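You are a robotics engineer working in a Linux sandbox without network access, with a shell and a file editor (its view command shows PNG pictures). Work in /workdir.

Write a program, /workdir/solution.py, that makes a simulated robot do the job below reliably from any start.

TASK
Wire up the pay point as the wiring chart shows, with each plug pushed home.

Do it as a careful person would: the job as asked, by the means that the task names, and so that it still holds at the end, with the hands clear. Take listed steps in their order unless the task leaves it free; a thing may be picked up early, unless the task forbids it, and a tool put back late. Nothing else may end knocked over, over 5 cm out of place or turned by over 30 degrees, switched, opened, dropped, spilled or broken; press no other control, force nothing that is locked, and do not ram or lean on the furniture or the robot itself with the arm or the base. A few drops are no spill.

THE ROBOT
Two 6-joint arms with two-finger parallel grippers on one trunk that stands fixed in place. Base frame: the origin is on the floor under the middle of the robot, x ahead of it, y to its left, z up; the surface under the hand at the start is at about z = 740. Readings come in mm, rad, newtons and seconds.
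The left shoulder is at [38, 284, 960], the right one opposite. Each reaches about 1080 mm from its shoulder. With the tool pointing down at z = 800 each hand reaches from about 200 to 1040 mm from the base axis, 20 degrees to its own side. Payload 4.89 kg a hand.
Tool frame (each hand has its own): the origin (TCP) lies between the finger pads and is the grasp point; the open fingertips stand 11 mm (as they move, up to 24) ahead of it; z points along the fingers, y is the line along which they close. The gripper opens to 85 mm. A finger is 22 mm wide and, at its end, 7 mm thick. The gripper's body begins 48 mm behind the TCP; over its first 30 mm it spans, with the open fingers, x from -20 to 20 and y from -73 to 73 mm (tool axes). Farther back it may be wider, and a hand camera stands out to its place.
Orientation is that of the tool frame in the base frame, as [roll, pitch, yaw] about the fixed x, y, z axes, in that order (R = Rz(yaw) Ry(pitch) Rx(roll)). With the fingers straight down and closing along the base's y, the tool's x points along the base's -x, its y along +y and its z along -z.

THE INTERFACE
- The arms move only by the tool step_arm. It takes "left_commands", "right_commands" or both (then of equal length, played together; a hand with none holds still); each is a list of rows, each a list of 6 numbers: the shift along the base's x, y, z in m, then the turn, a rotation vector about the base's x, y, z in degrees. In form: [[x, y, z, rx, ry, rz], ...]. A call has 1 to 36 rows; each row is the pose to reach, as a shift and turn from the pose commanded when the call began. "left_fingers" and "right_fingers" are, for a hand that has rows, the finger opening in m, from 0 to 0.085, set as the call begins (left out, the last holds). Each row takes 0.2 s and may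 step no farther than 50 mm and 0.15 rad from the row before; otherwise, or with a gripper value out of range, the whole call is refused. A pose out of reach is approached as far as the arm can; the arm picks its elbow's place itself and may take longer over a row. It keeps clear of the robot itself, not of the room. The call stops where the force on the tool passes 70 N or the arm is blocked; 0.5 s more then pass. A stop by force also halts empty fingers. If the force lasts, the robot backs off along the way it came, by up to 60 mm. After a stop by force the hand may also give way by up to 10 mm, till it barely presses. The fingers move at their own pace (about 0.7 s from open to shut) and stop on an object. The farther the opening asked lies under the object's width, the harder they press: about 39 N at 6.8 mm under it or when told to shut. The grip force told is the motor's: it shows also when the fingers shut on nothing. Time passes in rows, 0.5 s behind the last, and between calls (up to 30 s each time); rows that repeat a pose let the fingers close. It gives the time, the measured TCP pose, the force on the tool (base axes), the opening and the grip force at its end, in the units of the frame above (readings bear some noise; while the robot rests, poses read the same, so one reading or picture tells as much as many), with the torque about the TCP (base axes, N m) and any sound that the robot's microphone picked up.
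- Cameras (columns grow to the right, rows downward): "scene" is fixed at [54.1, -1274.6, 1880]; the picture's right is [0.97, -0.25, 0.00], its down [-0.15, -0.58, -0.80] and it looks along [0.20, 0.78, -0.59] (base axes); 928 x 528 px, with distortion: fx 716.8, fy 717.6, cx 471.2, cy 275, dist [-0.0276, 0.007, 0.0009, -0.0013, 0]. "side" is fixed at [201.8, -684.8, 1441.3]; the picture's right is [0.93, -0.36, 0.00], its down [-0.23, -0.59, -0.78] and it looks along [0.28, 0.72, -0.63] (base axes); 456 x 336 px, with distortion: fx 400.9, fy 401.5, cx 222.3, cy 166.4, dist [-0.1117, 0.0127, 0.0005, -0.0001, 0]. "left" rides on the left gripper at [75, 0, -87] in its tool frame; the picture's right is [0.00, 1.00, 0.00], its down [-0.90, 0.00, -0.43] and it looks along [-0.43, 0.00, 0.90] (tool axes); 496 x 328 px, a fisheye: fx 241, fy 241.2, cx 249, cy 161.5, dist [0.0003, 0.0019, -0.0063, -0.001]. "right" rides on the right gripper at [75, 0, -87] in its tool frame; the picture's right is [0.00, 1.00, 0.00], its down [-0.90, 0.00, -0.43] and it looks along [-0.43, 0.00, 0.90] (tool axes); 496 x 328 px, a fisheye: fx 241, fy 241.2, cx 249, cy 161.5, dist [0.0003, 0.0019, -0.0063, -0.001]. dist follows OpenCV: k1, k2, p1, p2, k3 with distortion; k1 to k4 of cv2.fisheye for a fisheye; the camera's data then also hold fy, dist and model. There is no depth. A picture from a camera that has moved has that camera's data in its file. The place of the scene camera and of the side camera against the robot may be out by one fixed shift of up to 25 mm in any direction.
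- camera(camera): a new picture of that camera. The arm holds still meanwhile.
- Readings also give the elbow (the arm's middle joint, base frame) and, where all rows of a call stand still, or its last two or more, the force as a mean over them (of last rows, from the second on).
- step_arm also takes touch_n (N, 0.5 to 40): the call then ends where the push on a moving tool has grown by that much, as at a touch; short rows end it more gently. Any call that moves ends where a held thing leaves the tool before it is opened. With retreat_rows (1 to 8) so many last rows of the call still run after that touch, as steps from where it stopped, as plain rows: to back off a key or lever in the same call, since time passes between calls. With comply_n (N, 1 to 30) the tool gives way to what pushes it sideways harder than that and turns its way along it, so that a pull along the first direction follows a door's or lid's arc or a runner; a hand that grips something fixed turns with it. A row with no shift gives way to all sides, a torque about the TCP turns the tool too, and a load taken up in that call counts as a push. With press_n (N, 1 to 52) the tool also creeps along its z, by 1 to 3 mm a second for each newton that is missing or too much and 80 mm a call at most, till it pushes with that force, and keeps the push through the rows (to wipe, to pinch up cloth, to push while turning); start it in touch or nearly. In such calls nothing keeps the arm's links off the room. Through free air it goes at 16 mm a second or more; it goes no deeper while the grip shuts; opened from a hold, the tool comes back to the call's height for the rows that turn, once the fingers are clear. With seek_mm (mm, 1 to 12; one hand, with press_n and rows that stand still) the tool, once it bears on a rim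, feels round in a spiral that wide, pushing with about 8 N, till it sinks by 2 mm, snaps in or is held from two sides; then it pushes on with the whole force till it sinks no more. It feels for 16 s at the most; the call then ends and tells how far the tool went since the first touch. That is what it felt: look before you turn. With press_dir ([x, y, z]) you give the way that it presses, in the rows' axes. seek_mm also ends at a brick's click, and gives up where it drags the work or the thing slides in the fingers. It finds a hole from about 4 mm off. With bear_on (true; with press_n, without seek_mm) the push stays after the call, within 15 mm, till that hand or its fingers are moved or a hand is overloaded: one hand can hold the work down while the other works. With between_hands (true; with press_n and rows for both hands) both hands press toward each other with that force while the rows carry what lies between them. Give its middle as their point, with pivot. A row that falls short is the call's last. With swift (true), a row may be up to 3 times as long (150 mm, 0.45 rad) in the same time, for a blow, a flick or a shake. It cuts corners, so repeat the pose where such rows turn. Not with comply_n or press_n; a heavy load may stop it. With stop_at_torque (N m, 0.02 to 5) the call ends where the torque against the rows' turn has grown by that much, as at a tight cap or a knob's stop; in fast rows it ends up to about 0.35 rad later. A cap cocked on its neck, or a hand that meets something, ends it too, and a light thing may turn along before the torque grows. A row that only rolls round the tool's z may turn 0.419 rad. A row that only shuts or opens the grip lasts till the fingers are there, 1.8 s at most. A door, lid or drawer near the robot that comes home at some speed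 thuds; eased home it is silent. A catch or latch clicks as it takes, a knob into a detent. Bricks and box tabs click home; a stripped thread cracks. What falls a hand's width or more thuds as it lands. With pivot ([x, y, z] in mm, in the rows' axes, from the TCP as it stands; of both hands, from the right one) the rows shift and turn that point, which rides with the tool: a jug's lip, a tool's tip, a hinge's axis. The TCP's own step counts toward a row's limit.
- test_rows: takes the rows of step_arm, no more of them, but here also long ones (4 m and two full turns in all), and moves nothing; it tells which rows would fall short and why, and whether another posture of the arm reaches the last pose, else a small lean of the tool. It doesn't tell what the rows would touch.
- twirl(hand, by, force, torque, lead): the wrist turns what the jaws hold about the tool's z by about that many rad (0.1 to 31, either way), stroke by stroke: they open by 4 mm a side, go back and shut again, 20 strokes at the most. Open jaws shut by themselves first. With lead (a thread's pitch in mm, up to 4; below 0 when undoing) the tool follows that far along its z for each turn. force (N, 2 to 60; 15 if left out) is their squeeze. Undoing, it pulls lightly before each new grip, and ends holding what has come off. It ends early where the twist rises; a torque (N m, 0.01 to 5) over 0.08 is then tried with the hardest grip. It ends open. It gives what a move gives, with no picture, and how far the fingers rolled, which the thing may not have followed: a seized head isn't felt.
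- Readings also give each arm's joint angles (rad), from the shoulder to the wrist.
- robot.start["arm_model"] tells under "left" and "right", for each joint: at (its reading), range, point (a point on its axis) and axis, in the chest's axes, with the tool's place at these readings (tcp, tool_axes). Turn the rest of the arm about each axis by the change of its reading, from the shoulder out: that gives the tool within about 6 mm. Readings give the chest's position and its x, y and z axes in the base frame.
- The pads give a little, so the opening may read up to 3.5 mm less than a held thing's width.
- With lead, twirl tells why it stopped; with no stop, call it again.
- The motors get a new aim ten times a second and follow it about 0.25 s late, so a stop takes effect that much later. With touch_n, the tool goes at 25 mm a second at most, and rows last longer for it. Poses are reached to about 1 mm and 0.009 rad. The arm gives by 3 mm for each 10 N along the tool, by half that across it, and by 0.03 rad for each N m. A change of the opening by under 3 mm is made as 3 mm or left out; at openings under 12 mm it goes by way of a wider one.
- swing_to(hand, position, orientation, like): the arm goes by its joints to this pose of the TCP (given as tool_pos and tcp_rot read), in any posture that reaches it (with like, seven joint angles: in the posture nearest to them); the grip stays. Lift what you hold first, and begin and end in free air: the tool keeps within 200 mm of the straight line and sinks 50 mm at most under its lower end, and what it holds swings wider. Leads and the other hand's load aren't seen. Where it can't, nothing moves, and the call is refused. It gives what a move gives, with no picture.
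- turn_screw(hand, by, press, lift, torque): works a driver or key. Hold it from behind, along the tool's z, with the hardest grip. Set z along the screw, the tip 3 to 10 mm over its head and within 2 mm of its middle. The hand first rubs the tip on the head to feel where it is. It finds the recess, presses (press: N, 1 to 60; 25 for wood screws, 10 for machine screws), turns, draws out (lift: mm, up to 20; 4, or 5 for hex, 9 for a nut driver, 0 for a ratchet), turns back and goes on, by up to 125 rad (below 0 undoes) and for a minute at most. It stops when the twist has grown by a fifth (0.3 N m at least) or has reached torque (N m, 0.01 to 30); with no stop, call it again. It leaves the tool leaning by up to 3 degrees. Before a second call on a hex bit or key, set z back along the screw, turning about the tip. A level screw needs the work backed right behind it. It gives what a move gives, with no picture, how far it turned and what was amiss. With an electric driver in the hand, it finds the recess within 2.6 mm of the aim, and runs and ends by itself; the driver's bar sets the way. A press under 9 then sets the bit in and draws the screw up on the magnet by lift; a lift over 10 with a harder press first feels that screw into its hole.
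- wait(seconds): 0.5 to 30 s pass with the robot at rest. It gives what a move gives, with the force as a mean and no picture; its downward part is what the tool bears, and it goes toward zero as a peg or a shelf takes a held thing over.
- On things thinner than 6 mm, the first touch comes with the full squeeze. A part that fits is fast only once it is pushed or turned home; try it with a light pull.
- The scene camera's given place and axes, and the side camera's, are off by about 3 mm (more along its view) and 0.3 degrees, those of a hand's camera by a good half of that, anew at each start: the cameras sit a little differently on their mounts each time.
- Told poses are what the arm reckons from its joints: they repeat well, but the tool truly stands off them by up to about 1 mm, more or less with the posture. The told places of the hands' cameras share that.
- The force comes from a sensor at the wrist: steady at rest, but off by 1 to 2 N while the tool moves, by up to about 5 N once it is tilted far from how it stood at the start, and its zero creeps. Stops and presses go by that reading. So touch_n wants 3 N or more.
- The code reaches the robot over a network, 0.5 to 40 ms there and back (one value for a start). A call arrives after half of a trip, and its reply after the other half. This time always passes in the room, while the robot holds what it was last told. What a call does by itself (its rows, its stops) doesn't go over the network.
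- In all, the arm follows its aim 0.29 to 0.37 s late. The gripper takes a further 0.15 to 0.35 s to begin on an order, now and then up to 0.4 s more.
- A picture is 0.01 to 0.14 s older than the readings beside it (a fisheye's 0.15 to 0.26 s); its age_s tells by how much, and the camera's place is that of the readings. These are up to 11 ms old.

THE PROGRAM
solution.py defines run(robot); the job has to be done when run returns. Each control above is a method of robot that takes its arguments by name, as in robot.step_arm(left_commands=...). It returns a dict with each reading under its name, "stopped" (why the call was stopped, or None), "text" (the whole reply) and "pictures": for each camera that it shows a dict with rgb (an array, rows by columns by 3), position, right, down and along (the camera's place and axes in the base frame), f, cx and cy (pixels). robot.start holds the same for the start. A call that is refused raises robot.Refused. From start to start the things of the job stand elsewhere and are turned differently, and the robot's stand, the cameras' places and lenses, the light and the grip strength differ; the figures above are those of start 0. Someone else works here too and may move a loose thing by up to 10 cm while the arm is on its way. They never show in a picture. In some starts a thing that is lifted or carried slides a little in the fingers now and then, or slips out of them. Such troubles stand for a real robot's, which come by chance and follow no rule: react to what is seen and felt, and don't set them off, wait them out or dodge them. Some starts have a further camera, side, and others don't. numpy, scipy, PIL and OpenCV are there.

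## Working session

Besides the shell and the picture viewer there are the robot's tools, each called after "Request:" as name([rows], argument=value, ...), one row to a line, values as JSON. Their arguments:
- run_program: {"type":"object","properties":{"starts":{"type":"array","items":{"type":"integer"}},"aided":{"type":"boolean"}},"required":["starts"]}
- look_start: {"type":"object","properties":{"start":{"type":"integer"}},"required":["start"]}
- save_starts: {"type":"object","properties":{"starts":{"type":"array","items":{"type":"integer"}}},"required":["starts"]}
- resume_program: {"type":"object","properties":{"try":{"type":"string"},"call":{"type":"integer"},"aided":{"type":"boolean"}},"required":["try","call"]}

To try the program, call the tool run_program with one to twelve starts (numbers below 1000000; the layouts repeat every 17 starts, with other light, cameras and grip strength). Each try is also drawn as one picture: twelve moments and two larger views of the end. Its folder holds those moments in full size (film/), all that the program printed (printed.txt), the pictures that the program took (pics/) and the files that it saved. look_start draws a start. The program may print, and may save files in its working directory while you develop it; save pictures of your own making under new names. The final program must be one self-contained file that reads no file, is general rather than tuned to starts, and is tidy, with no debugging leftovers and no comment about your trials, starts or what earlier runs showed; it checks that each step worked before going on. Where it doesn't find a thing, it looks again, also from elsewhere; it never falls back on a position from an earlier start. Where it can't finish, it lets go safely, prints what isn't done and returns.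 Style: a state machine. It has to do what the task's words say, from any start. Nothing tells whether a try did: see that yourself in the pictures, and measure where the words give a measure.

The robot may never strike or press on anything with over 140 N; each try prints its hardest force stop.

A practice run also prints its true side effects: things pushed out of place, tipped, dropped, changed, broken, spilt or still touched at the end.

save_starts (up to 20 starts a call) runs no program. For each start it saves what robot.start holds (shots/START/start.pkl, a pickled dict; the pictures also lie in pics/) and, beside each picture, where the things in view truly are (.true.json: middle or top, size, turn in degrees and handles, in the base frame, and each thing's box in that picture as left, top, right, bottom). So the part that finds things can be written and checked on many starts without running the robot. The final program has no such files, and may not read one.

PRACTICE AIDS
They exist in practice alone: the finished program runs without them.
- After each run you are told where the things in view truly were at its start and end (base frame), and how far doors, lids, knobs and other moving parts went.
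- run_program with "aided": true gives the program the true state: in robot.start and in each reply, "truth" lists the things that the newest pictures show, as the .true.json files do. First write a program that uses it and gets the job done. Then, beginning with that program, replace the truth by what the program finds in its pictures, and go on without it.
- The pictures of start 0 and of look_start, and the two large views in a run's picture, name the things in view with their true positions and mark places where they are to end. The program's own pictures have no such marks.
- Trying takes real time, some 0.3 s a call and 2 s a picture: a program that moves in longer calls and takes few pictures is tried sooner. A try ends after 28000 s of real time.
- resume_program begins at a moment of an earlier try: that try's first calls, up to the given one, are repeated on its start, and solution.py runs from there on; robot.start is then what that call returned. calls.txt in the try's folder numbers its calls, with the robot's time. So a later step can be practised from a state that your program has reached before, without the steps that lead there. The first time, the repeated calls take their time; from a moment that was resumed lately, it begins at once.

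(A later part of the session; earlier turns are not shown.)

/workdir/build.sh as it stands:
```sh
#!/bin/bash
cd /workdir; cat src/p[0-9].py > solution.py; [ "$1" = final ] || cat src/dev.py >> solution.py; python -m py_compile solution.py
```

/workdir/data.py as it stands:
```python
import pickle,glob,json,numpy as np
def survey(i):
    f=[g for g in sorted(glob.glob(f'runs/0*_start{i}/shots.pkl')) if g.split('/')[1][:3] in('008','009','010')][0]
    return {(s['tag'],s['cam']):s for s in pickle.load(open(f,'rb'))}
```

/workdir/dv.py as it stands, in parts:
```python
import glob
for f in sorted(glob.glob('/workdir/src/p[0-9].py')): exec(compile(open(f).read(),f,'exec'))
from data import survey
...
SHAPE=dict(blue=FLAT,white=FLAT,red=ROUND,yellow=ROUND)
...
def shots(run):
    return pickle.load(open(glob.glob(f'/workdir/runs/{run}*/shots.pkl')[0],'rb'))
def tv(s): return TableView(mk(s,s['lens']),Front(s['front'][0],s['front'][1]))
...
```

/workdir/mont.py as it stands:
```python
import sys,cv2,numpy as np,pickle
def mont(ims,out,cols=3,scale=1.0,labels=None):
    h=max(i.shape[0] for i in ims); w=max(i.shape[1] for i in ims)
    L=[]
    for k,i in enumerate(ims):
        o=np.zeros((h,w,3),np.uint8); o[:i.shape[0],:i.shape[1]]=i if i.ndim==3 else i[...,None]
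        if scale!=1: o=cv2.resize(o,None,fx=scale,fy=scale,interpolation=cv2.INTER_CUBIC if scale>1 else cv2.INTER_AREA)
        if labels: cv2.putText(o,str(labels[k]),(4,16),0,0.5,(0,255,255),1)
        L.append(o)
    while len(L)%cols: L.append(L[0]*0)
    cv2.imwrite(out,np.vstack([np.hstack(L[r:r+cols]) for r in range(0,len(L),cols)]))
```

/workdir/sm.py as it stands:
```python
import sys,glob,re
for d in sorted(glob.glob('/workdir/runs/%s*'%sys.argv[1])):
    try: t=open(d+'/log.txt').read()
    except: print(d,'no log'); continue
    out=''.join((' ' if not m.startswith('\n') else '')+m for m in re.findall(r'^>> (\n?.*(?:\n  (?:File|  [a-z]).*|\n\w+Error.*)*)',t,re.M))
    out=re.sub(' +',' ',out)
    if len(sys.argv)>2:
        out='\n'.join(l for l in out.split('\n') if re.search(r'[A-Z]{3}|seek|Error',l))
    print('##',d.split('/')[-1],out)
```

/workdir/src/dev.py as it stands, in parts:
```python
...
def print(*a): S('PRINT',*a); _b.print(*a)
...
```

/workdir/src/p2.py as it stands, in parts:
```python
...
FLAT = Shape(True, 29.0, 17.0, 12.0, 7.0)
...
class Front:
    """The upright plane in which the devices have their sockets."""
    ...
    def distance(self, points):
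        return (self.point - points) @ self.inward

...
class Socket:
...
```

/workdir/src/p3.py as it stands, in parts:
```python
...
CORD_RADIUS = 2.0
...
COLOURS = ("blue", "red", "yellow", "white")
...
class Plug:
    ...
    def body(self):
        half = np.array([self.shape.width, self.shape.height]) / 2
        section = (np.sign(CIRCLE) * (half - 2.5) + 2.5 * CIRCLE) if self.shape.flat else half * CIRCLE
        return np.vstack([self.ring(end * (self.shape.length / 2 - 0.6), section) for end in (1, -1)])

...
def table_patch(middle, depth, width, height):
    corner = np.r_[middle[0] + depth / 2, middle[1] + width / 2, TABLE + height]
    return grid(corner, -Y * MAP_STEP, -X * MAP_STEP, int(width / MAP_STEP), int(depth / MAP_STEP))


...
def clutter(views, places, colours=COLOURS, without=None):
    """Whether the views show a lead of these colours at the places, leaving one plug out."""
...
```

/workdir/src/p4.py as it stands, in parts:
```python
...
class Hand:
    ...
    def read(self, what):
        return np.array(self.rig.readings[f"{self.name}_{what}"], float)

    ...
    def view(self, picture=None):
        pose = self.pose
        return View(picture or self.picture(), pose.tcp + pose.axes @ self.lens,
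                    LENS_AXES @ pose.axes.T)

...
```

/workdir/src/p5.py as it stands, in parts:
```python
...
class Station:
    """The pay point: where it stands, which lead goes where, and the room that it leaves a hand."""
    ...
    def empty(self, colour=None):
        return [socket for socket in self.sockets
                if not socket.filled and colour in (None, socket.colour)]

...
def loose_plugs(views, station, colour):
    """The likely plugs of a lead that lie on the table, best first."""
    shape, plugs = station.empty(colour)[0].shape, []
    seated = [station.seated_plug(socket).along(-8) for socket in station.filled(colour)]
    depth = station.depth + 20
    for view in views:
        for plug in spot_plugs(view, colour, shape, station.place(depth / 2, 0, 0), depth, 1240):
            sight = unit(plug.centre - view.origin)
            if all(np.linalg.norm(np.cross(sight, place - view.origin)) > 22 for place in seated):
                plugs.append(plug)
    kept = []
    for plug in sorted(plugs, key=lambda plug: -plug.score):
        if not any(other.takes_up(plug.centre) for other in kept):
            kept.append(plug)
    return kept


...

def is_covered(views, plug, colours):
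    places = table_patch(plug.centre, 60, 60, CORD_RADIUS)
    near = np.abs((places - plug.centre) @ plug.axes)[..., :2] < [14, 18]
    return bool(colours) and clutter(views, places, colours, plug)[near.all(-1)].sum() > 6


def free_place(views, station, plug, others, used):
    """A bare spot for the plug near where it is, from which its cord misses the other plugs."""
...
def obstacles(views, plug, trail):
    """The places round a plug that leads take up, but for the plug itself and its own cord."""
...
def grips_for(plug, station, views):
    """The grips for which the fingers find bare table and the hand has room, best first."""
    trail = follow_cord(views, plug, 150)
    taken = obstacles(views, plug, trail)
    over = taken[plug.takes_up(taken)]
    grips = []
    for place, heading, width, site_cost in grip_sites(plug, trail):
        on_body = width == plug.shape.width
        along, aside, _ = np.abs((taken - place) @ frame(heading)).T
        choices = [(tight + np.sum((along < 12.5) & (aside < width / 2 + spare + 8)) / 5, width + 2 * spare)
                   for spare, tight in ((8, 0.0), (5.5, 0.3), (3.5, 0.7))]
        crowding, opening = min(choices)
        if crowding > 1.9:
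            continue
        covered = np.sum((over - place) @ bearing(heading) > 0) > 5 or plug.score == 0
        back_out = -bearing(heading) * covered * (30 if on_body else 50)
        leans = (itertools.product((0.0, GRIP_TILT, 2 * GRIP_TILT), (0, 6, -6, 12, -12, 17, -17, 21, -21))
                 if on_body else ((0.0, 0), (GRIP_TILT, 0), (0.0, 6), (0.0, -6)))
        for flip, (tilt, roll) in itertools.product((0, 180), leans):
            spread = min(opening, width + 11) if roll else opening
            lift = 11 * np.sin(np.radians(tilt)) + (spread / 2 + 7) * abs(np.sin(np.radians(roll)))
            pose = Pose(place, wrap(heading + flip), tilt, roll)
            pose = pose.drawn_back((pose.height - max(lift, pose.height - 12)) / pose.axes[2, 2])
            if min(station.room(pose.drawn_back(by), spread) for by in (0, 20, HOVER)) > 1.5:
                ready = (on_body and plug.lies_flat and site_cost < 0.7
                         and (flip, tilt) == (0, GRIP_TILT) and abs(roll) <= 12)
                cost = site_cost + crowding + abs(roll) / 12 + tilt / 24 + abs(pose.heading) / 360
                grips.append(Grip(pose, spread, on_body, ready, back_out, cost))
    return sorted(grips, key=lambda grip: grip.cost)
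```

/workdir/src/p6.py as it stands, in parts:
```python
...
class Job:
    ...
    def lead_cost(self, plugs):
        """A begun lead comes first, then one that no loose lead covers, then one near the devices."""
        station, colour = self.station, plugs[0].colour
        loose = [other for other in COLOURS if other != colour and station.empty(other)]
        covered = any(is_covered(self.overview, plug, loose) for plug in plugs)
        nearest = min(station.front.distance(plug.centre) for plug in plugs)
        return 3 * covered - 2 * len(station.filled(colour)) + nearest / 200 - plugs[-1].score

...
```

View /workdir/v/a.png

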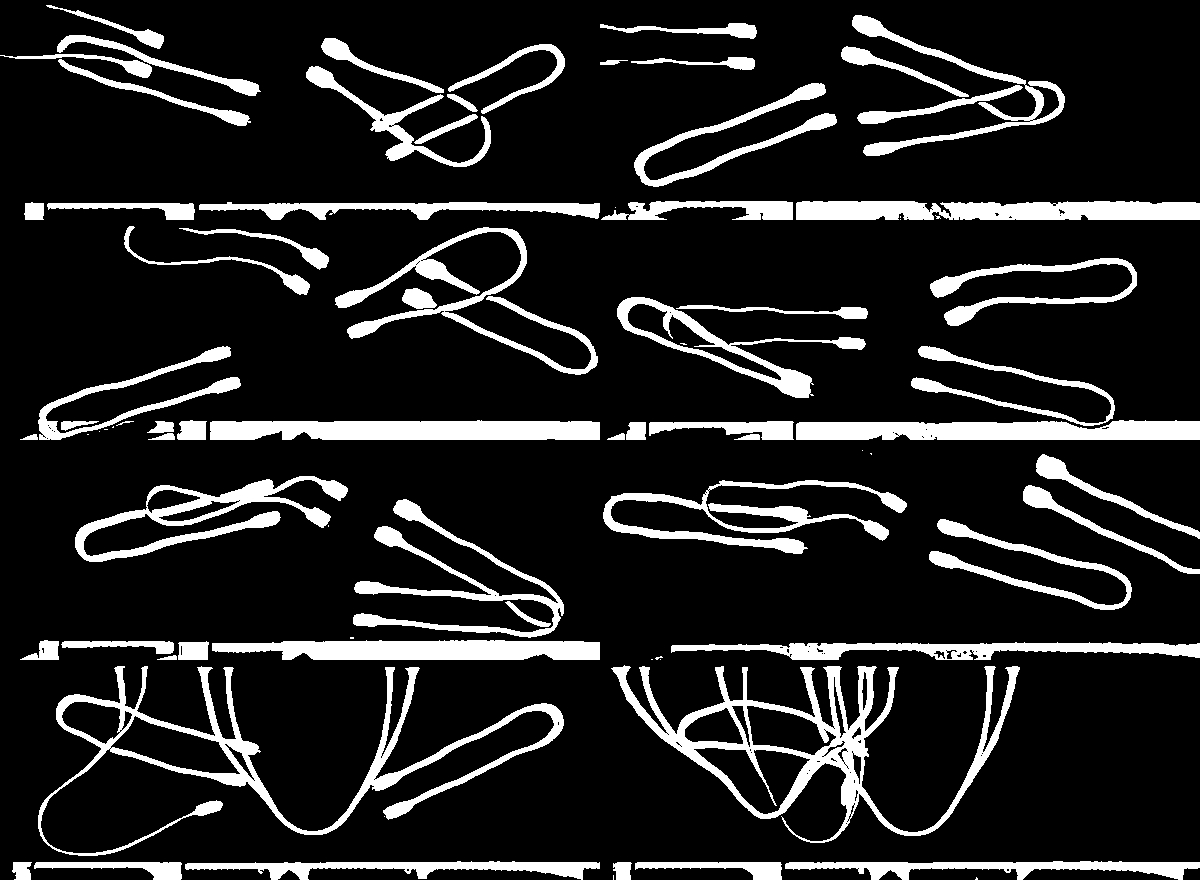

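```bash
cd /workdir && cat >> dv.py <<'E'
def station(s):
    socks=[Socket(p,SHAPE[c],'',c,h,f) for p,c,f,h in s['socks']]
    return Station(Front(*s['front'][:2]),socks,s['front'][2])
E
cat > t7.py <<'E'
from dv import *
SH=shots('013_start1'); ov=[s for s in SH if s['tag']=='find']
for k,c in ((0,(491,221)),(10,(445,237)),(12,(405,169))):
    V=[tv(s) for s in ov[k:k+2]]; st=station(ov[k]); p=Plug('white',FLAT,np.r_[c,746.],-105)
    for lv in (0.5,V[0].cord_level):
        for v in V: v.cord_level=lv
        print(k,round(lv,2),free_place(V,st,p,[],[p.centre]))
E
python t7.py
```

```text
0 0.5 [456.14 169.52 742.  ]
0 0.24 [480.14 138.02 742.  ]
10 0.5 [406.64 169.52 742.  ]
10 0.24 [352.64 169.52 742.  ]
12 0.5 [357.14 169.52 742.  ]
12 0.24 [346.64 169.52 742.  ]
```

```bash
cd /workdir && cat > ed.py <<'E'
def sub(f,a,b):
    f='/workdir/src/'+f+'.py'; s=open(f).read(); assert s.count(a)==1,(f,a,s.count(a)); open(f,'w').write(s.replace(a,b))
def between(f,a,b,new):
    f='/workdir/src/'+f+'.py'; s=open(f).read(); i=s.index(a); j=s.index(b,i); open(f,'w').write(s[:i]+new+s[j:])
E
python - <<'E'
from ed import *
sub('p5','''def is_covered(views, plug, colours):
    places = table_patch(plug.centre, 60, 60, CORD_RADIUS)
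    near = np.abs((places - plug.centre) @ plug.axes)[..., :2] < [14, 18]
    return bool(colours) and clutter(views, places, colours, plug)[near.all(-1)].sum() > 6
''','''def is_covered(views, plug, colours):
    """Whether another lead of these colours lies on or close beside the plug's body."""
    places = table_patch(plug.centre, 60, 60, CORD_RADIUS)
    near = np.abs((places - plug.centre) @ plug.axes)[..., :2] < [12, 16]
    others = [colour for colour in colours if colour != plug.colour]
    return clutter(views, places, others, plug)[near.all(-1)].sum() > 6
''')
sub('p5','''    taken = obstacles(views, plug, trail)
''','''    taken = obstacles(views, plug, trail)
    taken = taken[station.front.distance(taken) < station.depth - 8]
''')
sub('p6',"loose = [other for other in COLOURS if other != colour and station.empty(other)]","loose = list(filter(station.empty, COLOURS))")
sub('p5','''            if all(np.linalg.norm(np.cross(sight, place - view.origin)) > 22 for place in seated):''',
'''            if station.front.distance(plug.centre) < station.depth and all(
                    np.linalg.norm(np.cross(sight, place - view.origin)) > 22 for place in seated):''')
E
./build.sh
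```

```text
(no output)
```

Request:
run_program(starts=[0,2,3,5,6,7,12,15], aided=true)

```text
start 0: the program ran to its end; ended at 1122 s after 802 calls; force stops 1, the hardest at 70 N; side effects: none; picture: runs/014_start0/film.png
truly, at the start (base frame, mm): blue lead middle [446.0, -218.0, 742.0]; blue plug middle [408.0, -76.0, 746.0], turned 26.0 degrees; blue plug middle [451.0, -55.0, 746.0], turned 26.0 degrees; white lead middle [428.0, 249.0, 743.0]; white plug middle [419.0, 99.0, 746.0], turned 172.0 degrees; white plug middle [466.0, 92.0, 746.0], turned 172.0 degrees; red lead middle [289.0, -166.0, 742.0]; red plug middle [241.0, -13.0, 747.0], turned 9.0 degrees; red plug middle [289.0, -5.0, 747.0], turned 9.0 degrees; yellow lead middle [353.0, 307.0, 742.0]; yellow plug middle [253.0, 182.0, 747.0], turned 150.0 degrees; yellow plug middle [294.0, 158.0, 747.0], turned 150.0 degrees; wiring chart middle [775.0, -30.0, 873.0], turned -82.0 degrees
truly, at the end (base frame, mm): blue lead middle [359.0, -75.0, 756.0]; blue plug middle [483.0, 66.0, 782.0], turned -89.0 degrees; blue plug middle [483.0, -185.0, 782.0], turned -90.0 degrees; white lead middle [355.0, 52.0, 755.0]; white plug middle [483.0, 22.0, 782.0], turned -90.0 degrees; white plug middle [483.0, 179.0, 782.0], turned -88.0 degrees; red lead middle [397.0, 85.0, 764.0]; red plug middle [484.0, 314.0, 781.0], turned -88.0 degrees; red plug middle [485.0, -22.0, 782.0], turned -90.0 degrees; yellow lead middle [389.0, -138.0, 764.0]; yellow plug middle [485.0, -66.0, 782.0], turned -90.0 degrees; yellow plug middle [485.0, -319.0, 782.0], turned -91.0 degrees
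Setback: the fingers shut to 0 mm at the white plug
Setback: a finger met something beside the yellow plug
All leads are plugged in as the chart shows.

start 2: the program ran to its end; ended at 587 s after 314 calls; force stops 0; side effects: none; picture: runs/014_start2/film.png
truly, at the start (base frame, mm): blue lead middle [374.0, -139.0, 742.0]; blue plug middle [345.0, 19.0, 746.0], turned -8.0 degrees; blue plug middle [392.0, 13.0, 746.0], turned -8.0 degrees; white lead middle [395.0, 273.0, 742.0]; white plug middle [349.0, 121.0, 746.0], turned 172.0 degrees; white plug middle [396.0, 114.0, 746.0], turned 172.0 degrees; red lead middle [315.0, -299.0, 742.0]; red plug middle [268.0, -146.0, 747.0], turned 9.0 degrees; red plug middle [315.0, -139.0, 747.0], turned 9.0 degrees; yellow lead middle [260.0, 211.0, 742.0]; yellow plug middle [242.0, 52.0, 747.0], turned -178.0 degrees; yellow plug middle [290.0, 54.0, 747.0], turned -178.0 degrees; wiring chart middle [769.0, 6.0, 873.0], turned -95.0 degrees
truly, at the end (base frame, mm): blue lead middle [341.0, -68.0, 755.0]; blue plug middle [483.0, 66.0, 781.0], turned -90.0 degrees; blue plug middle [483.0, -185.0, 782.0], turned -90.0 degrees; white lead middle [335.0, 122.0, 755.0]; white plug middle [483.0, 22.0, 782.0], turned -91.0 degrees; white plug middle [483.0, 180.0, 782.0], turned -90.0 degrees; red lead middle [353.0, 144.0, 757.0]; red plug middle [484.0, 316.0, 781.0], turned -91.0 degrees; red plug middle [484.0, -21.0, 782.0], turned -92.0 degrees; yellow lead middle [343.0, -200.0, 757.0]; yellow plug middle [485.0, -320.0, 782.0], turned -90.0 degrees; yellow plug middle [485.0, -66.0, 782.0], turned -90.0 degrees
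Setback: the fingers shut to 19 mm at the yellow plug
All leads are plugged in as the chart shows.

start 3: the program ran to its end; ended at 782 s after 427 calls; force stops 0; side effects: none; picture: runs/014_start3/film.png
truly, at the start (base frame, mm): blue lead middle [383.0, -91.0, 743.0]; blue plug middle [415.0, 63.0, 746.0], turned -13.0 degrees; blue plug middle [460.0, 48.0, 746.0], turned -21.0 degrees; white lead middle [434.0, 392.0, 742.0]; white plug middle [405.0, 236.0, 746.0], turned 178.0 degrees; white plug middle [453.0, 234.0, 746.0], turned 178.0 degrees; red lead middle [330.0, -120.0, 743.0]; red plug middle [278.0, 31.0, 747.0], turned 12.0 degrees; red plug middle [324.0, 39.0, 747.0], turned 7.0 degrees; yellow lead middle [286.0, 271.0, 742.0]; yellow plug middle [318.0, 114.0, 747.0], turned -160.0 degrees; yellow plug middle [363.0, 131.0, 747.0], turned -160.0 degrees; wiring chart middle [752.0, -5.0, 873.0], turned -87.0 degrees
truly, at the end (base frame, mm): blue lead middle [368.0, 12.0, 759.0]; blue plug middle [483.0, 116.0, 781.0], turned -90.0 degrees; blue plug middle [483.0, -134.0, 782.0], turned -94.0 degrees; white lead middle [333.0, 151.0, 753.0]; white plug middle [483.0, 72.0, 781.0], turned -90.0 degrees; white plug middle [483.0, 230.0, 781.0], turned -90.0 degrees; red lead middle [370.0, 166.0, 761.0]; red plug middle [485.0, 365.0, 782.0], turned -89.0 degrees; red plug middle [484.0, 28.0, 783.0], turned -91.0 degrees; yellow lead middle [354.0, -103.0, 756.0]; yellow plug middle [485.0, -270.0, 782.0], turned -90.0 degrees; yellow plug middle [485.0, -16.0, 782.0], turned -90.0 degrees
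Setback: the fingers shut to 19 mm at the white plug
Setback: a finger met something beside the red plug
Setback: a finger met something beside the red plug
All leads are plugged in as the chart shows.

start 5: the program ran to its end; ended at 581 s after 312 calls; force stops 0; side effects: none; picture: runs/014_start5/film.png
truly, at the start (base frame, mm): blue lead middle [343.0, -107.0, 742.0]; blue plug middle [363.0, 55.0, 746.0], turned -14.0 degrees; blue plug middle [406.0, 32.0, 746.0], turned -11.0 degrees; white lead middle [343.0, 348.0, 742.0]; white plug middle [402.0, 200.0, 746.0], turned -150.0 degrees; white plug middle [443.0, 225.0, 746.0], turned -150.0 degrees; red lead middle [376.0, -281.0, 743.0]; red plug middle [334.0, -123.0, 747.0], turned 8.0 degrees; red plug middle [387.0, -125.0, 747.0], turned 4.0 degrees; yellow lead middle [240.0, 242.0, 742.0]; yellow plug middle [253.0, 83.0, 747.0], turned -167.0 degrees; yellow plug middle [299.0, 93.0, 747.0], turned -167.0 degrees; wiring chart middle [768.0, 6.0, 873.0], turned -89.0 degrees
truly, at the end (base frame, mm): blue lead middle [355.0, -38.0, 759.0]; blue plug middle [483.0, 115.0, 782.0], turned -89.0 degrees; blue plug middle [483.0, -134.0, 781.0], turned -93.0 degrees; white lead middle [333.0, 150.0, 754.0]; white plug middle [483.0, 72.0, 781.0], turned -90.0 degrees; white plug middle [483.0, 230.0, 781.0], turned -90.0 degrees; red lead middle [360.0, 173.0, 759.0]; red plug middle [485.0, 364.0, 782.0], turned -88.0 degrees; red plug middle [485.0, 28.0, 782.0], turned -90.0 degrees; yellow lead middle [356.0, -106.0, 759.0]; yellow plug middle [485.0, -270.0, 782.0], turned -91.0 degrees; yellow plug middle [485.0, -16.0, 782.0], turned -88.0 degrees
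Setback: the yellow plug did not go into hub socket 4
All leads are plugged in as the chart shows.

start 6: the program ran to its end; ended at 599 s after 315 calls; force stops 0; side effects: none; picture: runs/014_start6/film.png
truly, at the start (base frame, mm): blue lead middle [417.0, -157.0, 742.0]; blue plug middle [417.0, 1.0, 746.0], turned -9.0 degrees; blue plug middle [464.0, -6.0, 746.0], turned -9.0 degrees; white lead middle [367.0, 153.0, 742.0]; white plug middle [319.0, 2.0, 746.0], turned 171.0 degrees; white plug middle [367.0, -5.0, 746.0], turned 171.0 degrees; red lead middle [252.0, -240.0, 742.0]; red plug middle [243.0, -80.0, 747.0], turned -6.0 degrees; red plug middle [291.0, -85.0, 747.0], turned -6.0 degrees; yellow lead middle [305.0, 357.0, 742.0]; yellow plug middle [280.0, 199.0, 747.0], turned 179.0 degrees; yellow plug middle [328.0, 198.0, 747.0], turned 179.0 degrees; wiring chart middle [768.0, -133.0, 873.0], turned -85.0 degrees
truly, at the end (base frame, mm): blue lead middle [359.0, -62.0, 755.0]; blue plug middle [483.0, -185.0, 782.0], turned -90.0 degrees; blue plug middle [483.0, 66.0, 782.0], turned -90.0 degrees; white lead middle [360.0, 133.0, 759.0]; white plug middle [483.0, 22.0, 782.0], turned -91.0 degrees; white plug middle [483.0, 180.0, 782.0], turned -89.0 degrees; red lead middle [355.0, 147.0, 764.0]; red plug middle [485.0, -22.0, 782.0], turned 90.0 degrees; red plug middle [485.0, 315.0, 782.0], turned 90.0 degrees; yellow lead middle [352.0, -201.0, 756.0]; yellow plug middle [485.0, -320.0, 782.0], turned -90.0 degrees; yellow plug middle [485.0, -66.0, 782.0], turned -90.0 degrees
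All leads are plugged in as the chart shows.

start 7: the program ran to its end; ended at 533 s after 279 calls; force stops 2, the hardest at 96 N; side effects: none; picture: runs/014_start7/film.png
truly, at the start (base frame, mm): blue lead middle [338.0, -324.0, 742.0]; blue plug middle [381.0, -171.0, 746.0], turned -24.0 degrees; blue plug middle [424.0, -191.0, 746.0], turned -24.0 degrees; white lead middle [461.0, 141.0, 742.0]; white plug middle [403.0, 8.0, 746.0], turned 144.0 degrees; white plug middle [441.0, -20.0, 746.0], turned 144.0 degrees; red lead middle [416.0, -224.0, 744.0]; red plug middle [335.0, -89.0, 747.0], turned 22.0 degrees; red plug middle [380.0, -71.0, 747.0], turned 22.0 degrees; yellow lead middle [230.0, 267.0, 742.0]; yellow plug middle [253.0, 109.0, 747.0], turned -163.0 degrees; yellow plug middle [299.0, 123.0, 747.0], turned -163.0 degrees; wiring chart middle [790.0, -31.0, 873.0], turned -91.0 degrees
truly, at the end (base frame, mm): blue lead middle [373.0, -65.0, 758.0]; blue plug middle [483.0, -185.0, 782.0], turned -90.0 degrees; blue plug middle [483.0, 66.0, 782.0], turned -89.0 degrees; white lead middle [341.0, 67.0, 753.0]; white plug middle [483.0, 22.0, 782.0], turned -90.0 degrees; white plug middle [483.0, 179.0, 781.0], turned -88.0 degrees; red lead middle [376.0, 96.0, 761.0]; red plug middle [484.0, 314.0, 782.0], turned -87.0 degrees; red plug middle [484.0, -22.0, 781.0], turned -89.0 degrees; yellow lead middle [346.0, -166.0, 756.0]; yellow plug middle [485.0, -320.0, 782.0], turned -90.0 degrees; yellow plug middle [485.0, -66.0, 782.0], turned -90.0 degrees
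Setback: a finger met something beside the yellow plug
All leads are plugged in as the chart shows.

start 12: the program ran to its end; ended at 1485 s after 921 calls; force stops 0; side effects: none; picture: runs/014_start12/film.png
truly, at the start (base frame, mm): blue lead middle [406.0, -228.0, 742.0]; blue plug middle [357.0, -87.0, 746.0], turned 26.0 degrees; blue plug middle [400.0, -66.0, 746.0], turned 26.0 degrees; white lead middle [342.0, 229.0, 742.0]; white plug middle [316.0, 74.0, 746.0], turned 175.0 degrees; white plug middle [360.0, 70.0, 746.0], turned 178.0 degrees; red lead middle [241.0, -198.0, 742.0]; red plug middle [253.0, -38.0, 747.0], turned -13.0 degrees; red plug middle [300.0, -49.0, 747.0], turned -13.0 degrees; yellow lead middle [317.0, 297.0, 744.0]; yellow plug middle [246.0, 152.0, 747.0], turned 161.0 degrees; yellow plug middle [264.0, 151.0, 747.0], turned 157.0 degrees; wiring chart middle [750.0, 73.0, 873.0], turned -87.0 degrees
truly, at the end (base frame, mm): blue lead middle [354.0, 30.0, 755.0]; blue plug middle [483.0, 116.0, 782.0], turned -91.0 degrees; blue plug middle [483.0, -134.0, 782.0], turned -91.0 degrees; white lead middle [349.0, 138.0, 758.0]; white plug middle [483.0, 230.0, 782.0], turned -89.0 degrees; white plug middle [387.0, 147.0, 752.0], turned -77.0 degrees; red lead middle [353.0, 192.0, 757.0]; red plug middle [485.0, 365.0, 782.0], turned -89.0 degrees; red plug middle [485.0, 28.0, 782.0], turned -90.0 degrees; yellow lead middle [359.0, -139.0, 769.0]; yellow plug middle [485.0, -270.0, 782.0], turned -90.0 degrees; yellow plug middle [484.0, -16.0, 782.0], turned -89.0 degrees
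Setback: the white plug did not go into the white lead's device
Setback: the fingers shut to 21 mm at the white plug
Setback: a finger met something beside the yellow plug
Setback: the fingers shut to 5 mm at the yellow plug
Setback: the fingers shut to 5 mm at the yellow plug
Setback: the fingers shut to 3 mm at the yellow plug
Setback: the fingers shut to 6 mm at the yellow plug
All leads are plugged in as the chart shows.

start 15: the program ran to its end; ended at 399 s after 213 calls; force stops 0; side effects: none; picture: runs/014_start15/film.png
truly, at the start (base frame, mm): blue lead middle [342.0, -156.0, 742.0]; blue plug middle [391.0, -5.0, 746.0], turned -27.0 degrees; blue plug middle [434.0, -27.0, 746.0], turned -27.0 degrees; white lead middle [386.0, 297.0, 742.0]; white plug middle [427.0, 144.0, 746.0], turned -156.0 degrees; white plug middle [471.0, 163.0, 746.0], turned -156.0 degrees; red lead middle [228.0, -114.0, 688.0]; red plug middle [273.0, 22.0, 747.0], turned 154.0 degrees; red plug middle [312.0, -15.0, 747.0], turned 141.0 degrees; yellow lead middle [314.0, 275.0, 742.0]; yellow plug middle [333.0, 116.0, 747.0], turned -165.0 degrees; yellow plug middle [379.0, 129.0, 747.0], turned -165.0 degrees; wiring chart middle [826.0, -95.0, 873.0], turned -95.0 degrees
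truly, at the end (base frame, mm): blue lead middle [391.0, -62.0, 756.0]; blue plug middle [533.0, 66.0, 782.0], turned -90.0 degrees; blue plug middle [533.0, -185.0, 782.0], turned -90.0 degrees; white lead middle [383.0, 91.0, 754.0]; white plug middle [533.0, 22.0, 782.0], turned -90.0 degrees; white plug middle [533.0, 180.0, 782.0], turned -90.0 degrees; red lead middle [405.0, 148.0, 759.0]; red plug middle [534.0, 315.0, 781.0], turned 68.0 degrees; red plug middle [535.0, -22.0, 782.0], turned -90.0 degrees; yellow lead middle [391.0, -193.0, 756.0]; yellow plug middle [535.0, -320.0, 782.0], turned -90.0 degrees; yellow plug middle [535.0, -66.0, 782.0], turned -90.0 degrees
All leads are plugged in as the chart shows.
```

```bash
cd /workdir && python sm.py 014 | sed -E 's/ err\([^)]*\) -?[0-9]+ pitch0//; s/PRINT Setback:/!!/; s/PRINT All leads.*/DONE/; s/the fingers//; s/ready d1[5-7] o3[03]/rdy/; s/inhand/ih/' | grep -vE '^#[0-9]+ .* rdy .*ins 30\* z-?[01],-?[0-2]$' | grep -v DISMISS | cut -c1-215; python sm.py 014 | grep -c DISMISS;  python sm.py 014 | grep -oE 'ins [^z]*z.*' | cut -c1-14| sort | uniq -c | sort -rn | head -8
```

```text
## 014_start0  station (499.3,-0.1,782.0) -0.02 306.0
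#16 t16 white (468,90,-90) 1.3 ->dev 0.88 L BODY d17 o28 (81,0,-21) c2.0 STOP grasp #33 stopped in row 2 (left hand): the held thing left the tool; the commanded pose is now the w0.0 z6.3 !!  shut to 0 mm at the whi
#35 t44 blue (450,-54,110) 1.3 ->dev 0.90 R BODY d17 o28 (-65,0,12) c1.2 w18.4 z2.8 LAY (451,-55) (409,-15) at (410,-17,6,-80,0,0) w17.3
#132 t223 red (235,-7,80) 1.4 ->dev 0.88 L BODY d1 o21 (79,0,0) c3.2 tests2 w13.7 z2.8 LAY (235,-12) (279,81) at (281,95,4,79,0,0) w13.7
#157 t263 red (277,87,80) 1.3 ->dev 0.89 err(0.0,-0.5,-1.0) 1 pitch-4 L rdy (78,12,0) c0.7 w13.1 z3.1 ih(-0.4,-0.0,0.5) 1,-4 ins 30* z1,-3
#204 t354 yellow (294,155,-120) 1.1 ->hub 0.84 NOGRIP 
#214 t363 yellow (276,185,90) 1.1 ->hub 0.83 err(1.0,1.6,-3.0) 4 pitch2 L PINCH d92 o20 (71,0,0) c2.8 back w3.2 z-0.4 LAY (276,165) (340,144) at (358,220,3,71,0,0) w3.2
#235 t402 yellow (292,153,-110) 1.2 ->hub 0.71 L PINCH d152 o15 (65,0,0) c4.3 back w2.9 z-0.3 LAY (296,162) (381,152) at (413,286,5,76,0,0) w2.9
#265 t452 yellow (294,158,-120) 1.3 ->hub 0.87 NOGRIP 
#284 t472 yellow (301,209,-180) 1.3 ->hub 0.79 err(-4.5,0.9,-2.0) -27 pitch-10 L PINCH d130 o20 (61,0,0) c3.8 back w19.6 z3.4 !! a finger met something beside the yellow plug
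#300 t494 yellow (282,203,-170) 1.2 ->hub 0.86 err(-3.3,0.9,-1.0) -11 pitch-5 NOGRIP 
#309 t503 yellow (400,294,50) 0.9 ->dev 0.59 err(144.8,-51.2,-1.0) 38 pitch-5 NOGRIP 
#320 t515 yellow (337,222,-130) 1.0 ->hub 0.58 err(58.1,-21.4,-1.0) 19 pitch-5 NOGRIP 
#380 t589 white (469,164,-36) 0.0 ->dev views8 0.00 L PINCH d61 o20 (-20,0,0) c2.1 back w3.2 z-0.2 LAY (469,164) (420,143) at (380,167,1,-20,0,0) w3.2
#412 t623 white (475,104,-50) 1.1 ->dev 0.81 L PINCH d61 o20 (-42,12,0) c2.6 back w2.9 z1.9 LAY (483,95) (372,113) at (342,150,3,-43,12,0) w2.9
#433 t660 white (396,90,-70) 1.3 ->dev 0.88 err(1.7,-0.2,-1.0) -1 pitch-4 L rdy (-68,12,0) c0.7 back w17.3 z2.2 ih(-1.1,0.5,0.9) -1,-4 ins 30* z1,-3
#457 t701 yellow (261,206,-150) 1.2 ->dev 0.89 err(-1.7,0.2,-1.0) -0 pitch-3 L BODY d16 o30 (31,0,0) c0.1 tests10 w13.1 z-0.1 LAY (262,207) (372,153) at (372,155,1,80,0,0) w13.1
#490 t747 yellow (366,150,-90) 1.3 ->hub 0.87 err(0.4,1.2,-2.0) -1 pitch-10 L rdy (-90,12,0) c0.8 w13.1 z2.2 ih(0.0,0.7,1.4) -2,-9 ins 30 WIGGLE 40* z0,0
#515 t805 yellow (400,170,-20) 1.2 ->dev 0.87 NOGRIP 
#525 t827 yellow (205,35,-100) 0.0 ->dev views8 0.00 NOGRIP tests32
#737 t1018 yellow (358,182,150) 0.6 ->dev views8 0.87 R PINCH d42 o11 (-18,0,0) c3.1 back w7.6 z-0.2 LAY (398,172) (334,129) at (307,137,4,-18,0,0) w7.6
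#769 t1058 yellow (345,134,-20) 1.2 ->dev 0.86 err(0.3,0.3,0.0) -1 pitch-1 R ready d12 o30 (-21,12,0) c1.1 w13.1 z4.2 ih(-0.4,0.3,-0.5) 0,0 ins 30* z0,0 ins r-1.2/0.88 w-0.6/0.79 b-2.2/0.88 w-1.0/0.82 r-1.3/0.85 y-1
END t1122 real1844
## 014_start12  station (499.0,50.0,782.0) 0.04 308.0
#65 t108 white (316,73,-90) 1.3 ->hub 0.87 L ready d22 o28 (-95,12,0) c1.7 back w17.2 z2.3 ih(-0.3,-0.2,-0.0) 0,0 ins 30* z0,0
#90 t154 white (359,55,-120) 1.2 ->dev 0.88 L PINCH d131 o20 (75,0,0) c3.6 back w3.2 z-0.5 LAY (361,58) (403,28) at (414,144,2,92,0,0) w2.8
#112 t193 white (401,26,-100) 1.4 ->dev 0.88 L rdy (-101,12,0) c0.8 w17.2 z2.0 ih(0.4,-0.5,0.4) 0,7 ins 30 seek 30 WIGGLE 40 - z-5,11 !! the white plug did not go into the white lead's device LAY (458,229) (317,151)
#145 t277 white (311,181,40) 1.2 ->dev 0.83 RAISED(13.8,8.6) err(-0.6,-0.0,-0.5) 6 pitch12 L BODY d22 o33 (22,0,0) c0.7 back w20.8 z-0.4 !!  shut to 21 mm at the white plug
#163 t300 white (314,178,30) 1.2 ->dev 0.82 RAISED(14.2,8.9) err(-0.7,-0.3,0.0) 6 pitch12 L BODY d21 o28 (21,12,17) c2.6 back w12.0 z6.0 LAY (312,170) (353,79) at (346,76,12,20,12,45) w12.0
#187 t341 white (353,71,20) 1.1 ->dev 0.63 L PINCH d71 o20 (-5,0,0) c2.2 back w2.4 z-0.3 LAY (350,68) (398,20) at (288,52,0,-5,0,0) w2.4
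#209 t369 white (343,77,20) 1.3 ->dev 0.66 L PINCH d71 o11 (2,0,0) c3.1 back w2.4 z-0.3 HEARD lay_down #227 ['heard: pop, pop'] LAY (340,73) (289,137) at (244,53,4,2,1,0) w2.4 ins b-20.0/0.92 UNPLUG hub socket 1 w0.
#313 t531 white (325,82,0) 1.0 ->dev 0.65 RAISED(11.7,3.0) L BODY d1 o28 (-4,0,0) c1.8 back w12.0 z0.1 LAY (324,75) (361,5) at (330,74,2,-4,1,0) w12.4
#337 t560 white (319,80,10) 1.2 ->dev 0.65 L BODY d1 o24 (0,0,0) c2.4 back STOP grasp #354 stopped in row 2 (left hand): the held thing left the tool; the commanded pose is now the w12.0 z0.2 HEARD lay_down #357 ['h
#369 t596 white (473,65,10) 1.2 ->dev 0.82 L PINCH d51 o20 (5,0,0) c1.8 w3.2 z-0.7 LAY (475,66) (406,-56) at (368,-62,2,5,0,0) w3.2
#438 t739 red (331,-32,-50) 1.3 ->hub 0.86 R PINCH d42 o11 (-50,0,0) c3.6 w7.6 z1.1 LAY (330,-30) (356,32) at (338,54,3,-51,0,0) w7.6
#482 t817 yellow (256,172,70) 1.0 ->hub 0.68 RAISED(19.1,-7.6) NOGRIP 
#492 t826 yellow (247,155,-110) 0.9 ->hub 0.75 L PINCH d112 o20 (72,0,0) c3.2 back w1.6 z1.7 LAY (255,162) (311,58) at (337,152,6,72,0,0) w1.6
#513 t865 yellow (262,100,-140) 1.3 ->hub 0.88 RAISED(17.4,7.3) err(-1.1,-0.3,-1.6) -1 pitch12 L PINCH d111 o20 (60,0,0) c3.4 back w3.2 z-0.5 LAY (264,104) (277,-23) at (284,73,7,104,0,0) w3.2
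#534 t909 yellow (239,137,-130) 1.2 ->dev 0.82 R BODY d1 o30 (47,0,0) c1.6 w13.6 z2.4 LAY (242,140) (344,31) at (343,18,5,80,0,0) w13.6
#557 t952 yellow (346,29,-100) 1.3 ->dev 0.71 err(-4.4,1.0,-3.0) -2 pitch-13 R ready d12 o25 (-103,12,0) c2.2 w25.6 z5.5 !! a finger met something beside the yellow plug
#574 t978 yellow (335,26,-110) 1.4 ->hub 0.79 err(-4.2,0.4,-3.0) -3 pitch-11 L rdy (-108,12,0) c0.8 w13.6 z2.0 ih(2.9,-0.2,2.4) 0,-12 ins 30 WIGGLE 40* z0,0
#601 t1032 yellow (338,61,60) 1.1 ->dev 0.79 err(-1.6,0.2,-3.0) -48 pitch-11 NOGRIP 
#611 t1046 yellow (377,67,10) 0.9 ->dev views4 0.79 err(-4.6,0.5,-3.0) -48 pitch-11 NOGRIP 
#624 t1060 yellow (308,26,-140) 0.9 ->dev views4 0.55 RAISED(6.4,-16.3) err(48.9,32.5,-3.6) -81 pitch-11 NOGRIP 
#657 t1094 yellow (361,76,40) 0.9 ->dev views4 0.82 err(-1.1,0.0,-3.0) -48 pitch-11 NOGRIP 
#690 t1134 yellow (195,59,128) 0.0 ->dev views8 0.00 err(89.4,105.4,-8.0) 46 pitch-11 R PINCH d52 o20 (-36,0,0) c1.9 back w3.2 z-0.8 LAY (195,59) (277,-64) at (286,-101,1,-64,0,0) w3.2
#722 t1173 yellow (337,1,170) 1.3 ->dev 0.65 err(-2.8,2.1,-3.0) 16 pitch-12 NOGRIP 
#731 t1184 yellow (386,-1,10) 1.0 ->dev 0.65 RAISED(15.6,-13.8) err(-19.2,-0.6,5.6) 2 pitch-12 R BODY d22 o30 (-17,0,0) c0.6 back w4.8 z-0.4 !!  shut to 5 mm at the yellow plug
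#750 t1211 yellow (383,-1,0) 0.9 ->dev 0.65 RAISED(15.3,-11.1) err(-25.5,1.4,5.3) 6 pitch-12 R BODY d16 o25 (-15,0,6) c0.7 back w5.2 z1.8 !!  shut to 5 mm at the yellow plug
#769 t1236 yellow (376,2,0) 1.0 ->dev 0.61 err(-24.0,1.9,-2.0) 8 pitch-10 R ready d15 o25 (167,12,0) c1.9 back w2.8 z2.1 !!  shut to 3 mm at the yellow plug
#789 t1270 yellow (314,10,170) 1.4 ->dev 0.67 RAISED(12.5,-6.9) err(-9.3,2.8,3.5) 11 pitch-9 NOGRIP 
#800 t1282 yellow (367,4,0) 1.0 ->dev 0.66 RAISED(12.6,-8.2) err(-22.2,2.2,3.6) 8 pitch-9 R BODY d22 o21 (-13,0,0) c1.5 back w6.0 z0.1 !!  shut to 6 mm at the yellow plug
#819 t1308 yellow (365,7,0) 1.1 ->dev 0.65 err(-22.9,2.2,-2.0) 5 pitch-8 R BODY d19 o21 (-13,24,12) c3.6 back w13.2 z6.4 LAY (333,8) (334,-94) at (344,-71,20,-63,24,1) w2.4
#844 t1347 yellow (365,-7,140) 1.2 ->dev 0.85 RAISED(11.9,-19.5) err(-0.8,-0.2,0.9) 15 pitch-18 R BODY d16 o25 (-37,0,0) c0.4 w13.2 z0.0 LAY (367,-6) (323,53) at (323,52,1,-80,0,0) w13.2
#866 t1387 yellow (322,53,120) 1.3 ->dev 0.89 RAISED(13.9,-18.0) err(-0.9,-0.2,1.9) 8 pitch-24 R BODY d16 o30 (-65,0,0) c0.2 w13.2 z-0.1 LAY (322,49) (293,-92) at (294,-95,1,-80,0,0) w13.2
#889 t1429 yellow (298,-95,100) 1.2 ->dev 0.86 R rdy (98,12,0) c0.8 w13.2 z1.8 ih(0.7,-0.3,-0.2) 2,2 ins 30* z0,0 ins r-0.7/0.87 w-0.5/0.79 b-1.6/0.88 w33.6/0.00 r-1.5/0.86 y-1.5/0.86 b-1.4/0.91 y-0.8/0.87 DONE
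END t1485 real2547
## 014_start15  station (549.7,0.0,782.0) 0.16 308.0
#133 t244 yellow (512,116,30) 1.3 ->hub 0.90 L ready d16 o25 (35,12,-12) c1.6 w13.6 z4.6 ih(-1.3,0.2,0.3) 1,0 ins 30* z0,0
#157 t295 red (283,3,40) 1.3 ->dev 0.86 err(-0.1,-0.7,-1.0) 56 pitch5 L rdy (43,12,0) c0.6 w13.2 z2.3 ih(-0.3,0.0,1.1) -33,5 ins 30* z-1,4
#182 t349 red (343,-55,-50) 1.4 ->hub 0.85 err(-0.3,-0.5,0.0) -1 pitch-2 R rdy (-51,12,0) c0.6 w13.6 z2.1 ih(0.1,-0.5,0.3) 0,-2 ins 30* z0,-1 ins r-2.1/0.85 w-0.5/0.77 b-2.6/0.89 w-1.4/0.81 r-2.7/0.90 y-1.8/0.89 b-2
END t399 real682
## 014_start2  station (500.0,0.5,782.0) 0.02 306.0
#135 t241 red (267,-110,70) 1.0 ->dev 0.85 L PINCH d42 o20 (72,0,0) c1.8 back w7.7 z-0.5 LAY (267,-112) (315,-88) at (307,-114,0,73,0,0) w7.2
#182 t339 yellow (281,82,140) 1.3 ->hub 0.70 NOGRIP 
#191 t351 yellow (314,52,-50) 0.9 ->hub 0.74 R PINCH d92 o20 (-79,0,0) c3.0 back w3.5 z-0.5 LAY (306,65) (279,19) at (267,98,8,-80,0,1) w3.2
#213 t393 yellow (294,23,-60) 1.3 ->hub 0.74 R ready d12 o30 (-68,12,0) c1.2 w18.9 z2.5 !!  shut to 19 mm at the yellow plug
#232 t426 yellow (296,25,-60) 1.3 ->hub 0.73 R BODY d1 o30 (-67,0,0) c2.7 w13.1 z-0.1 LAY (294,30) (357,103) at (363,90,7,-67,0,0) w13.1
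#280 t523 yellow (338,107,50) 1.3 ->hub 0.88 err(0.7,0.3,-2.0) -0 pitch-7 L rdy (45,12,0) c0.6 w13.1 z2.2 ih(-0.5,-0.5,2.1) 1,-7 ins 30 WIGGLE 40* z0,0 ins r-2.7/0.89 w-0.8/0.78 b-2.0/0.88 w-0.7/0.81 r-2.1/0.89 y-1.
END t587 real1015
## 014_start3  station (499.5,50.2,782.0) 0.08 322.0
#16 t19 blue (460,52,70) 1.3 ->dev 0.91 R ready d17 o28 (69,12,-12) c1.7 w18.0 z5.6 ih(-0.6,0.1,0.6) 2,0 ins 30 WIGGLE* z1,-2
#65 t111 white (453,232,-90) 1.3 ->dev 0.88 L BODY d17 o28 (87,0,-17) c1.7 w18.9 z3.6 !!  shut to 19 mm at the white plug
#84 t140 white (448,230,-90) 1.4 ->dev 0.88 L BODY d8 o28 (86,0,-12) c2.1 w18.3 z2.1 LAY (449,232) (429,181) at (429,174,5,86,0,0) w17.1
#107 t181 white (429,181,-90) 1.4 ->dev 0.89 L ready d16 o28 (-95,12,6) c1.3 w17.7 z3.8 ih(-0.3,-0.6,-0.2) -1,0 ins 30 WIGGLE* z0,-1
#132 t227 white (411,209,-30) 1.3 ->hub 0.87 L rdy (-38,12,0) c0.6 w17.1 z1.5 ih(0.4,-0.2,-0.7) 0,4 ins 30* z-1,4
#204 t373 red (333,68,120) 1.3 ->hub 0.80 L ready d12 o21 (123,12,0) c2.8 back w21.3 z4.9 !! a finger met something beside the red plug
#220 t400 red (336,76,120) 1.3 ->hub 0.78 err(0.1,1.3,0.0) 2 pitch-1 L PINCH d52 o20 (-68,0,0) c2.0 back w2.7 z-1.1 LAY (341,67) (262,67) at (267,29,0,-88,0,0) w2.7
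#242 t443 red (255,56,160) 1.4 ->hub 0.87 RAISED(12.5,-22.0) err(0.0,-0.1,0.5) -32 pitch-23 L BODY d1 o30 (-28,0,0) c1.6 w13.5 z-0.5 LAY (256,53) (351,145) at (349,157,1,-80,0,0) w13.2
#265 t483 red (349,101,90) 1.3 ->hub 0.88 err(-0.3,-1.0,-5.0) -19 pitch-22 L PINCH d62 o20 (-81,0,0) c2.2 back w2.1 z-1.0 LAY (350,99) (349,163) at (356,116,0,-81,0,0) w2.1 HEARD find #287 ['heard: thud']
#286 t524 red (357,104,100) 1.3 ->hub 0.90 RAISED(12.8,-8.4) err(-0.2,1.1,0.8) -7 pitch-20 L PINCH d72 o20 (89,0,0) c2.8 back w20.4 z2.7 !! a finger met something beside the red plug
#301 t550 red (357,104,100) 1.3 ->hub 0.90 RAISED(13.1,-8.2) err(0.2,1.2,2.1) -7 pitch-19 L PINCH d62 o15 (-79,0,0) c2.5 back w2.7 z-0.6 LAY (357,103) (262,73) at (274,27,3,-79,0,0) w2.4
#323 t592 red (288,85,160) 1.4 ->hub 0.81 err(-3.2,0.5,-1.0) 8 pitch-6 L BODY d7 o30 (-16,0,0) c2.1 back w13.5 z0.1 LAY (292,84) (348,146) at (348,153,1,-80,0,0) w13.2
#347 t630 red (355,112,110) 1.3 ->hub 0.86 err(-1.8,-0.1,-3.0) 9 pitch-11 L ready d12 o25 (113,12,0) c1.4 w13.5 z1.8 ih(1.7,-0.6,2.6) -6,-11 ins 30 WIGGLE 40* z1,-4
#373 t683 yellow (321,92,-30) 1.2 ->dev 0.85 err(-1.0,-0.4,0.0) -0 pitch1 R PINCH d52 o20 (-36,0,0) c1.9 back w3.3 z-0.8 LAY (321,92) (358,-44) at (327,-23,4,-36,0,0) w3.3
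#395 t727 yellow (358,-49,-40) 1.3 ->dev 0.86 err(-0.8,0.6,0.0) -0 pitch-2 R rdy (-36,12,0) c0.6 w13.5 z2.0 ih(0.6,-0.6,0.3) -1,0 ins 30* z0,0 ins r-2.0/0.89 w-1.2/0.82 b-2.8/0.89 w-1.6/0.84 r-2.2/0.89 y-1.2/0.87 b-
END t782 real1499
## 014_start5  station (499.9,50.1,782.0) -0.05 304.0
#16 t19 white (444,220,-60) 1.3 ->dev 0.87 L ready d16 o28 (-60,12,6) c1.2 w17.6 z4.4 ih(-1.0,-0.8,-0.2) -1,0 ins 30 WIGGLE 40* z0,0
#160 t300 yellow (314,90,-70) 1.0 ->hub 0.85 L BODY d1 o25 (-70,0,0) c2.0 w13.6 z0.3 LAY (310,98) (344,162) at (348,149,2,-70,0,0) w13.2
#206 t393 yellow (342,210,70) 1.2 ->hub 0.89 err(-0.2,-0.9,-1.0) 0 pitch-3 L BODY d1 o30 (74,0,0) c1.7 w13.6 z-0.1 LAY (342,209) (380,142) at (383,155,1,74,0,0) w13.2
#228 t431 yellow (393,174,80) 1.3 ->hub 0.89 err(0.8,-1.6,-3.0) 4 pitch-14 L rdy (80,12,0) c0.7 w13.6 z2.8 ih(-1.0,0.0,3.2) -2,-14 ins 30 WIGGLE 40 - z4,-14 !! the yellow plug did not go into hub socket 4 LAY (458,-
#258 t500 yellow (407,-21,-10) 1.2 ->hub 0.90 RAISED(10.7,-12.6) err(-0.4,0.4,0.7) 29 pitch-15 R BODY d16 o30 (3,0,0) c0.0 w13.2 z0.2 LAY (404,-21) (404,-77) at (402,-76,1,3,0,0) w13.2
#281 t535 yellow (399,-75,-20) 1.3 ->hub 0.88 R rdy (-15,12,0) c0.5 w13.6 z2.2 ih(0.4,0.1,-0.2) 1,0 ins 30* z0,0 ins r-1.9/0.87 w-1.0/0.77 b-2.6/0.88 w-0.7/0.80 r-2.4/0.89 y-1.2/0.87 b-2.1/0.91 y-1.9/0.89 DONE
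END t581 real1205
## 014_start6  station (499.8,0.2,782.0) 0.01 306.0
#16 t16 blue (465,-1,80) 1.3 ->dev 0.90 R BODY d17 o28 (81,0,-17) c1.6 w18.3 z4.1 LAY (465,-4) (363,-65) at (363,-68,8,81,0,0) w18.3
#110 t216 white (318,-4,-100) 1.2 ->hub 0.86 L ready d16 o24 (-100,12,0) c1.5 w16.8 z2.7 ih(-0.8,-0.3,0.2) 0,0 ins 30* z0,1
#134 t262 white (366,-8,-100) 0.9 ->dev 0.82 L PINCH d61 o15 (79,0,0) c2.5 back w3.1 z-0.7 LAY (367,-7) (404,-49) at (412,-2,1,80,1,0) w3.1
#156 t305 white (405,-52,-100) 1.4 ->dev 0.85 err(0.3,1.3,-4.0) -4 pitch-13 L rdy (-101,12,0) c0.8 w17.2 z2.2 ih(-0.9,-0.0,3.3) 0,-13 ins 30 WIGGLE 40* z0,-1
#183 t363 yellow (320,128,20) 1.1 ->hub 0.88 L ready d21 o21 (18,12,0) c3.1 back w13.7 z2.5 ih(1.6,0.1,-0.6) 0,0 ins 30* z0,1
#207 t413 red (240,-76,90) 1.0 ->dev 0.66 L PINCH d142 o15 (84,0,6) c4.3 back tests5 w2.7 z0.8 LAY (244,-80) (293,-8) at (229,-208,1,84,0,6) w2.7
#234 t444 red (240,-76,90) 1.0 ->dev 0.66 L PINCH d142 o20 (-96,0,0) c4.1 back tests1 w3.1 z-0.7 LAY (243,-81) (302,31) at (287,-97,4,-95,0,0) w3.1
#257 t489 red (225,-26,80) 1.3 ->dev 0.87 L ready d16 o25 (83,12,6) c1.2 tests1 w13.7 z4.3 ih(0.3,-0.1,0.3) 0,0 ins 30* z0,0
#283 t545 red (365,83,-40) 1.3 ->hub 0.87 L ready d21 o21 (-36,12,0) c2.3 w13.7 z2.9 ih(-0.2,-0.4,-0.3) 0,0 ins 30* z0,0 ins r-1.9/0.87 w-0.6/0.77 b-2.4/0.88 w-0.6/0.81 r-2.0/0.89 y-1.1/0.86 b-0.9/0.90 y-0.5/0.89 DO
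END t599 real965
## 014_start7  station (499.8,-0.5,782.0) -0.15 306.0
#16 t16 white (437,-24,-130) 1.3 ->dev 0.87 L ready d17 o28 (-127,12,12) c1.9 w18.0 z5.7 ih(-1.2,-0.8,0.8) -2,0 ins 30 WIGGLE 40* z0,0
#117 t225 blue (393,-172,70) 1.1 ->dev 0.70 R PINCH d51 o11 (69,0,0) c2.7 back w3.2 z-0.5 LAY (391,-174) (335,-145) at (324,-181,1,69,0,0) w3.2
#184 t354 yellow (254,104,-70) 1.3 ->dev 0.86 R ready d15 o25 (-70,12,0) c1.0 w13.6 z3.1 ih(1.2,0.3,-0.5) 0,0 ins 30* z0,1
#209 t412 yellow (405,161,70) 1.3 ->hub 0.87 L ready d12 o21 (74,12,0) c1.9 w20.8 z5.4 !! a finger met something beside the yellow plug
#225 t435 yellow (405,161,70) 1.3 ->hub 0.88 L PINCH d112 o20 (74,0,0) c3.2 back w3.6 z-0.2 LAY (405,155) (296,15) at (324,-24,3,74,0,0) w3.2
#246 t477 yellow (362,77,70) 1.3 ->hub 0.89 err(-0.5,-1.0,0.0) 1 pitch-2 L rdy (71,12,0) c0.7 w13.6 z2.9 ih(-0.8,0.1,-0.3) 0,-2 ins 30* z0,1 ins r-1.8/0.88 w-1.1/0.77 b-2.0/0.87 w-0.3/0.80 r-2.4/0.86 y-1.6/0.85 b-1.
END t533 real953
16
     29 ins 30* z0,0
     13 ins 30* z0,1
      8 ins 30 WIGGLE 
      5 ins 30* z0,0 i
      3 ins 30* z-1,2
      2 ins 30* z1,-3
      2 ins 30* z-1,4
      2 ins 30 WIGGLE*
```

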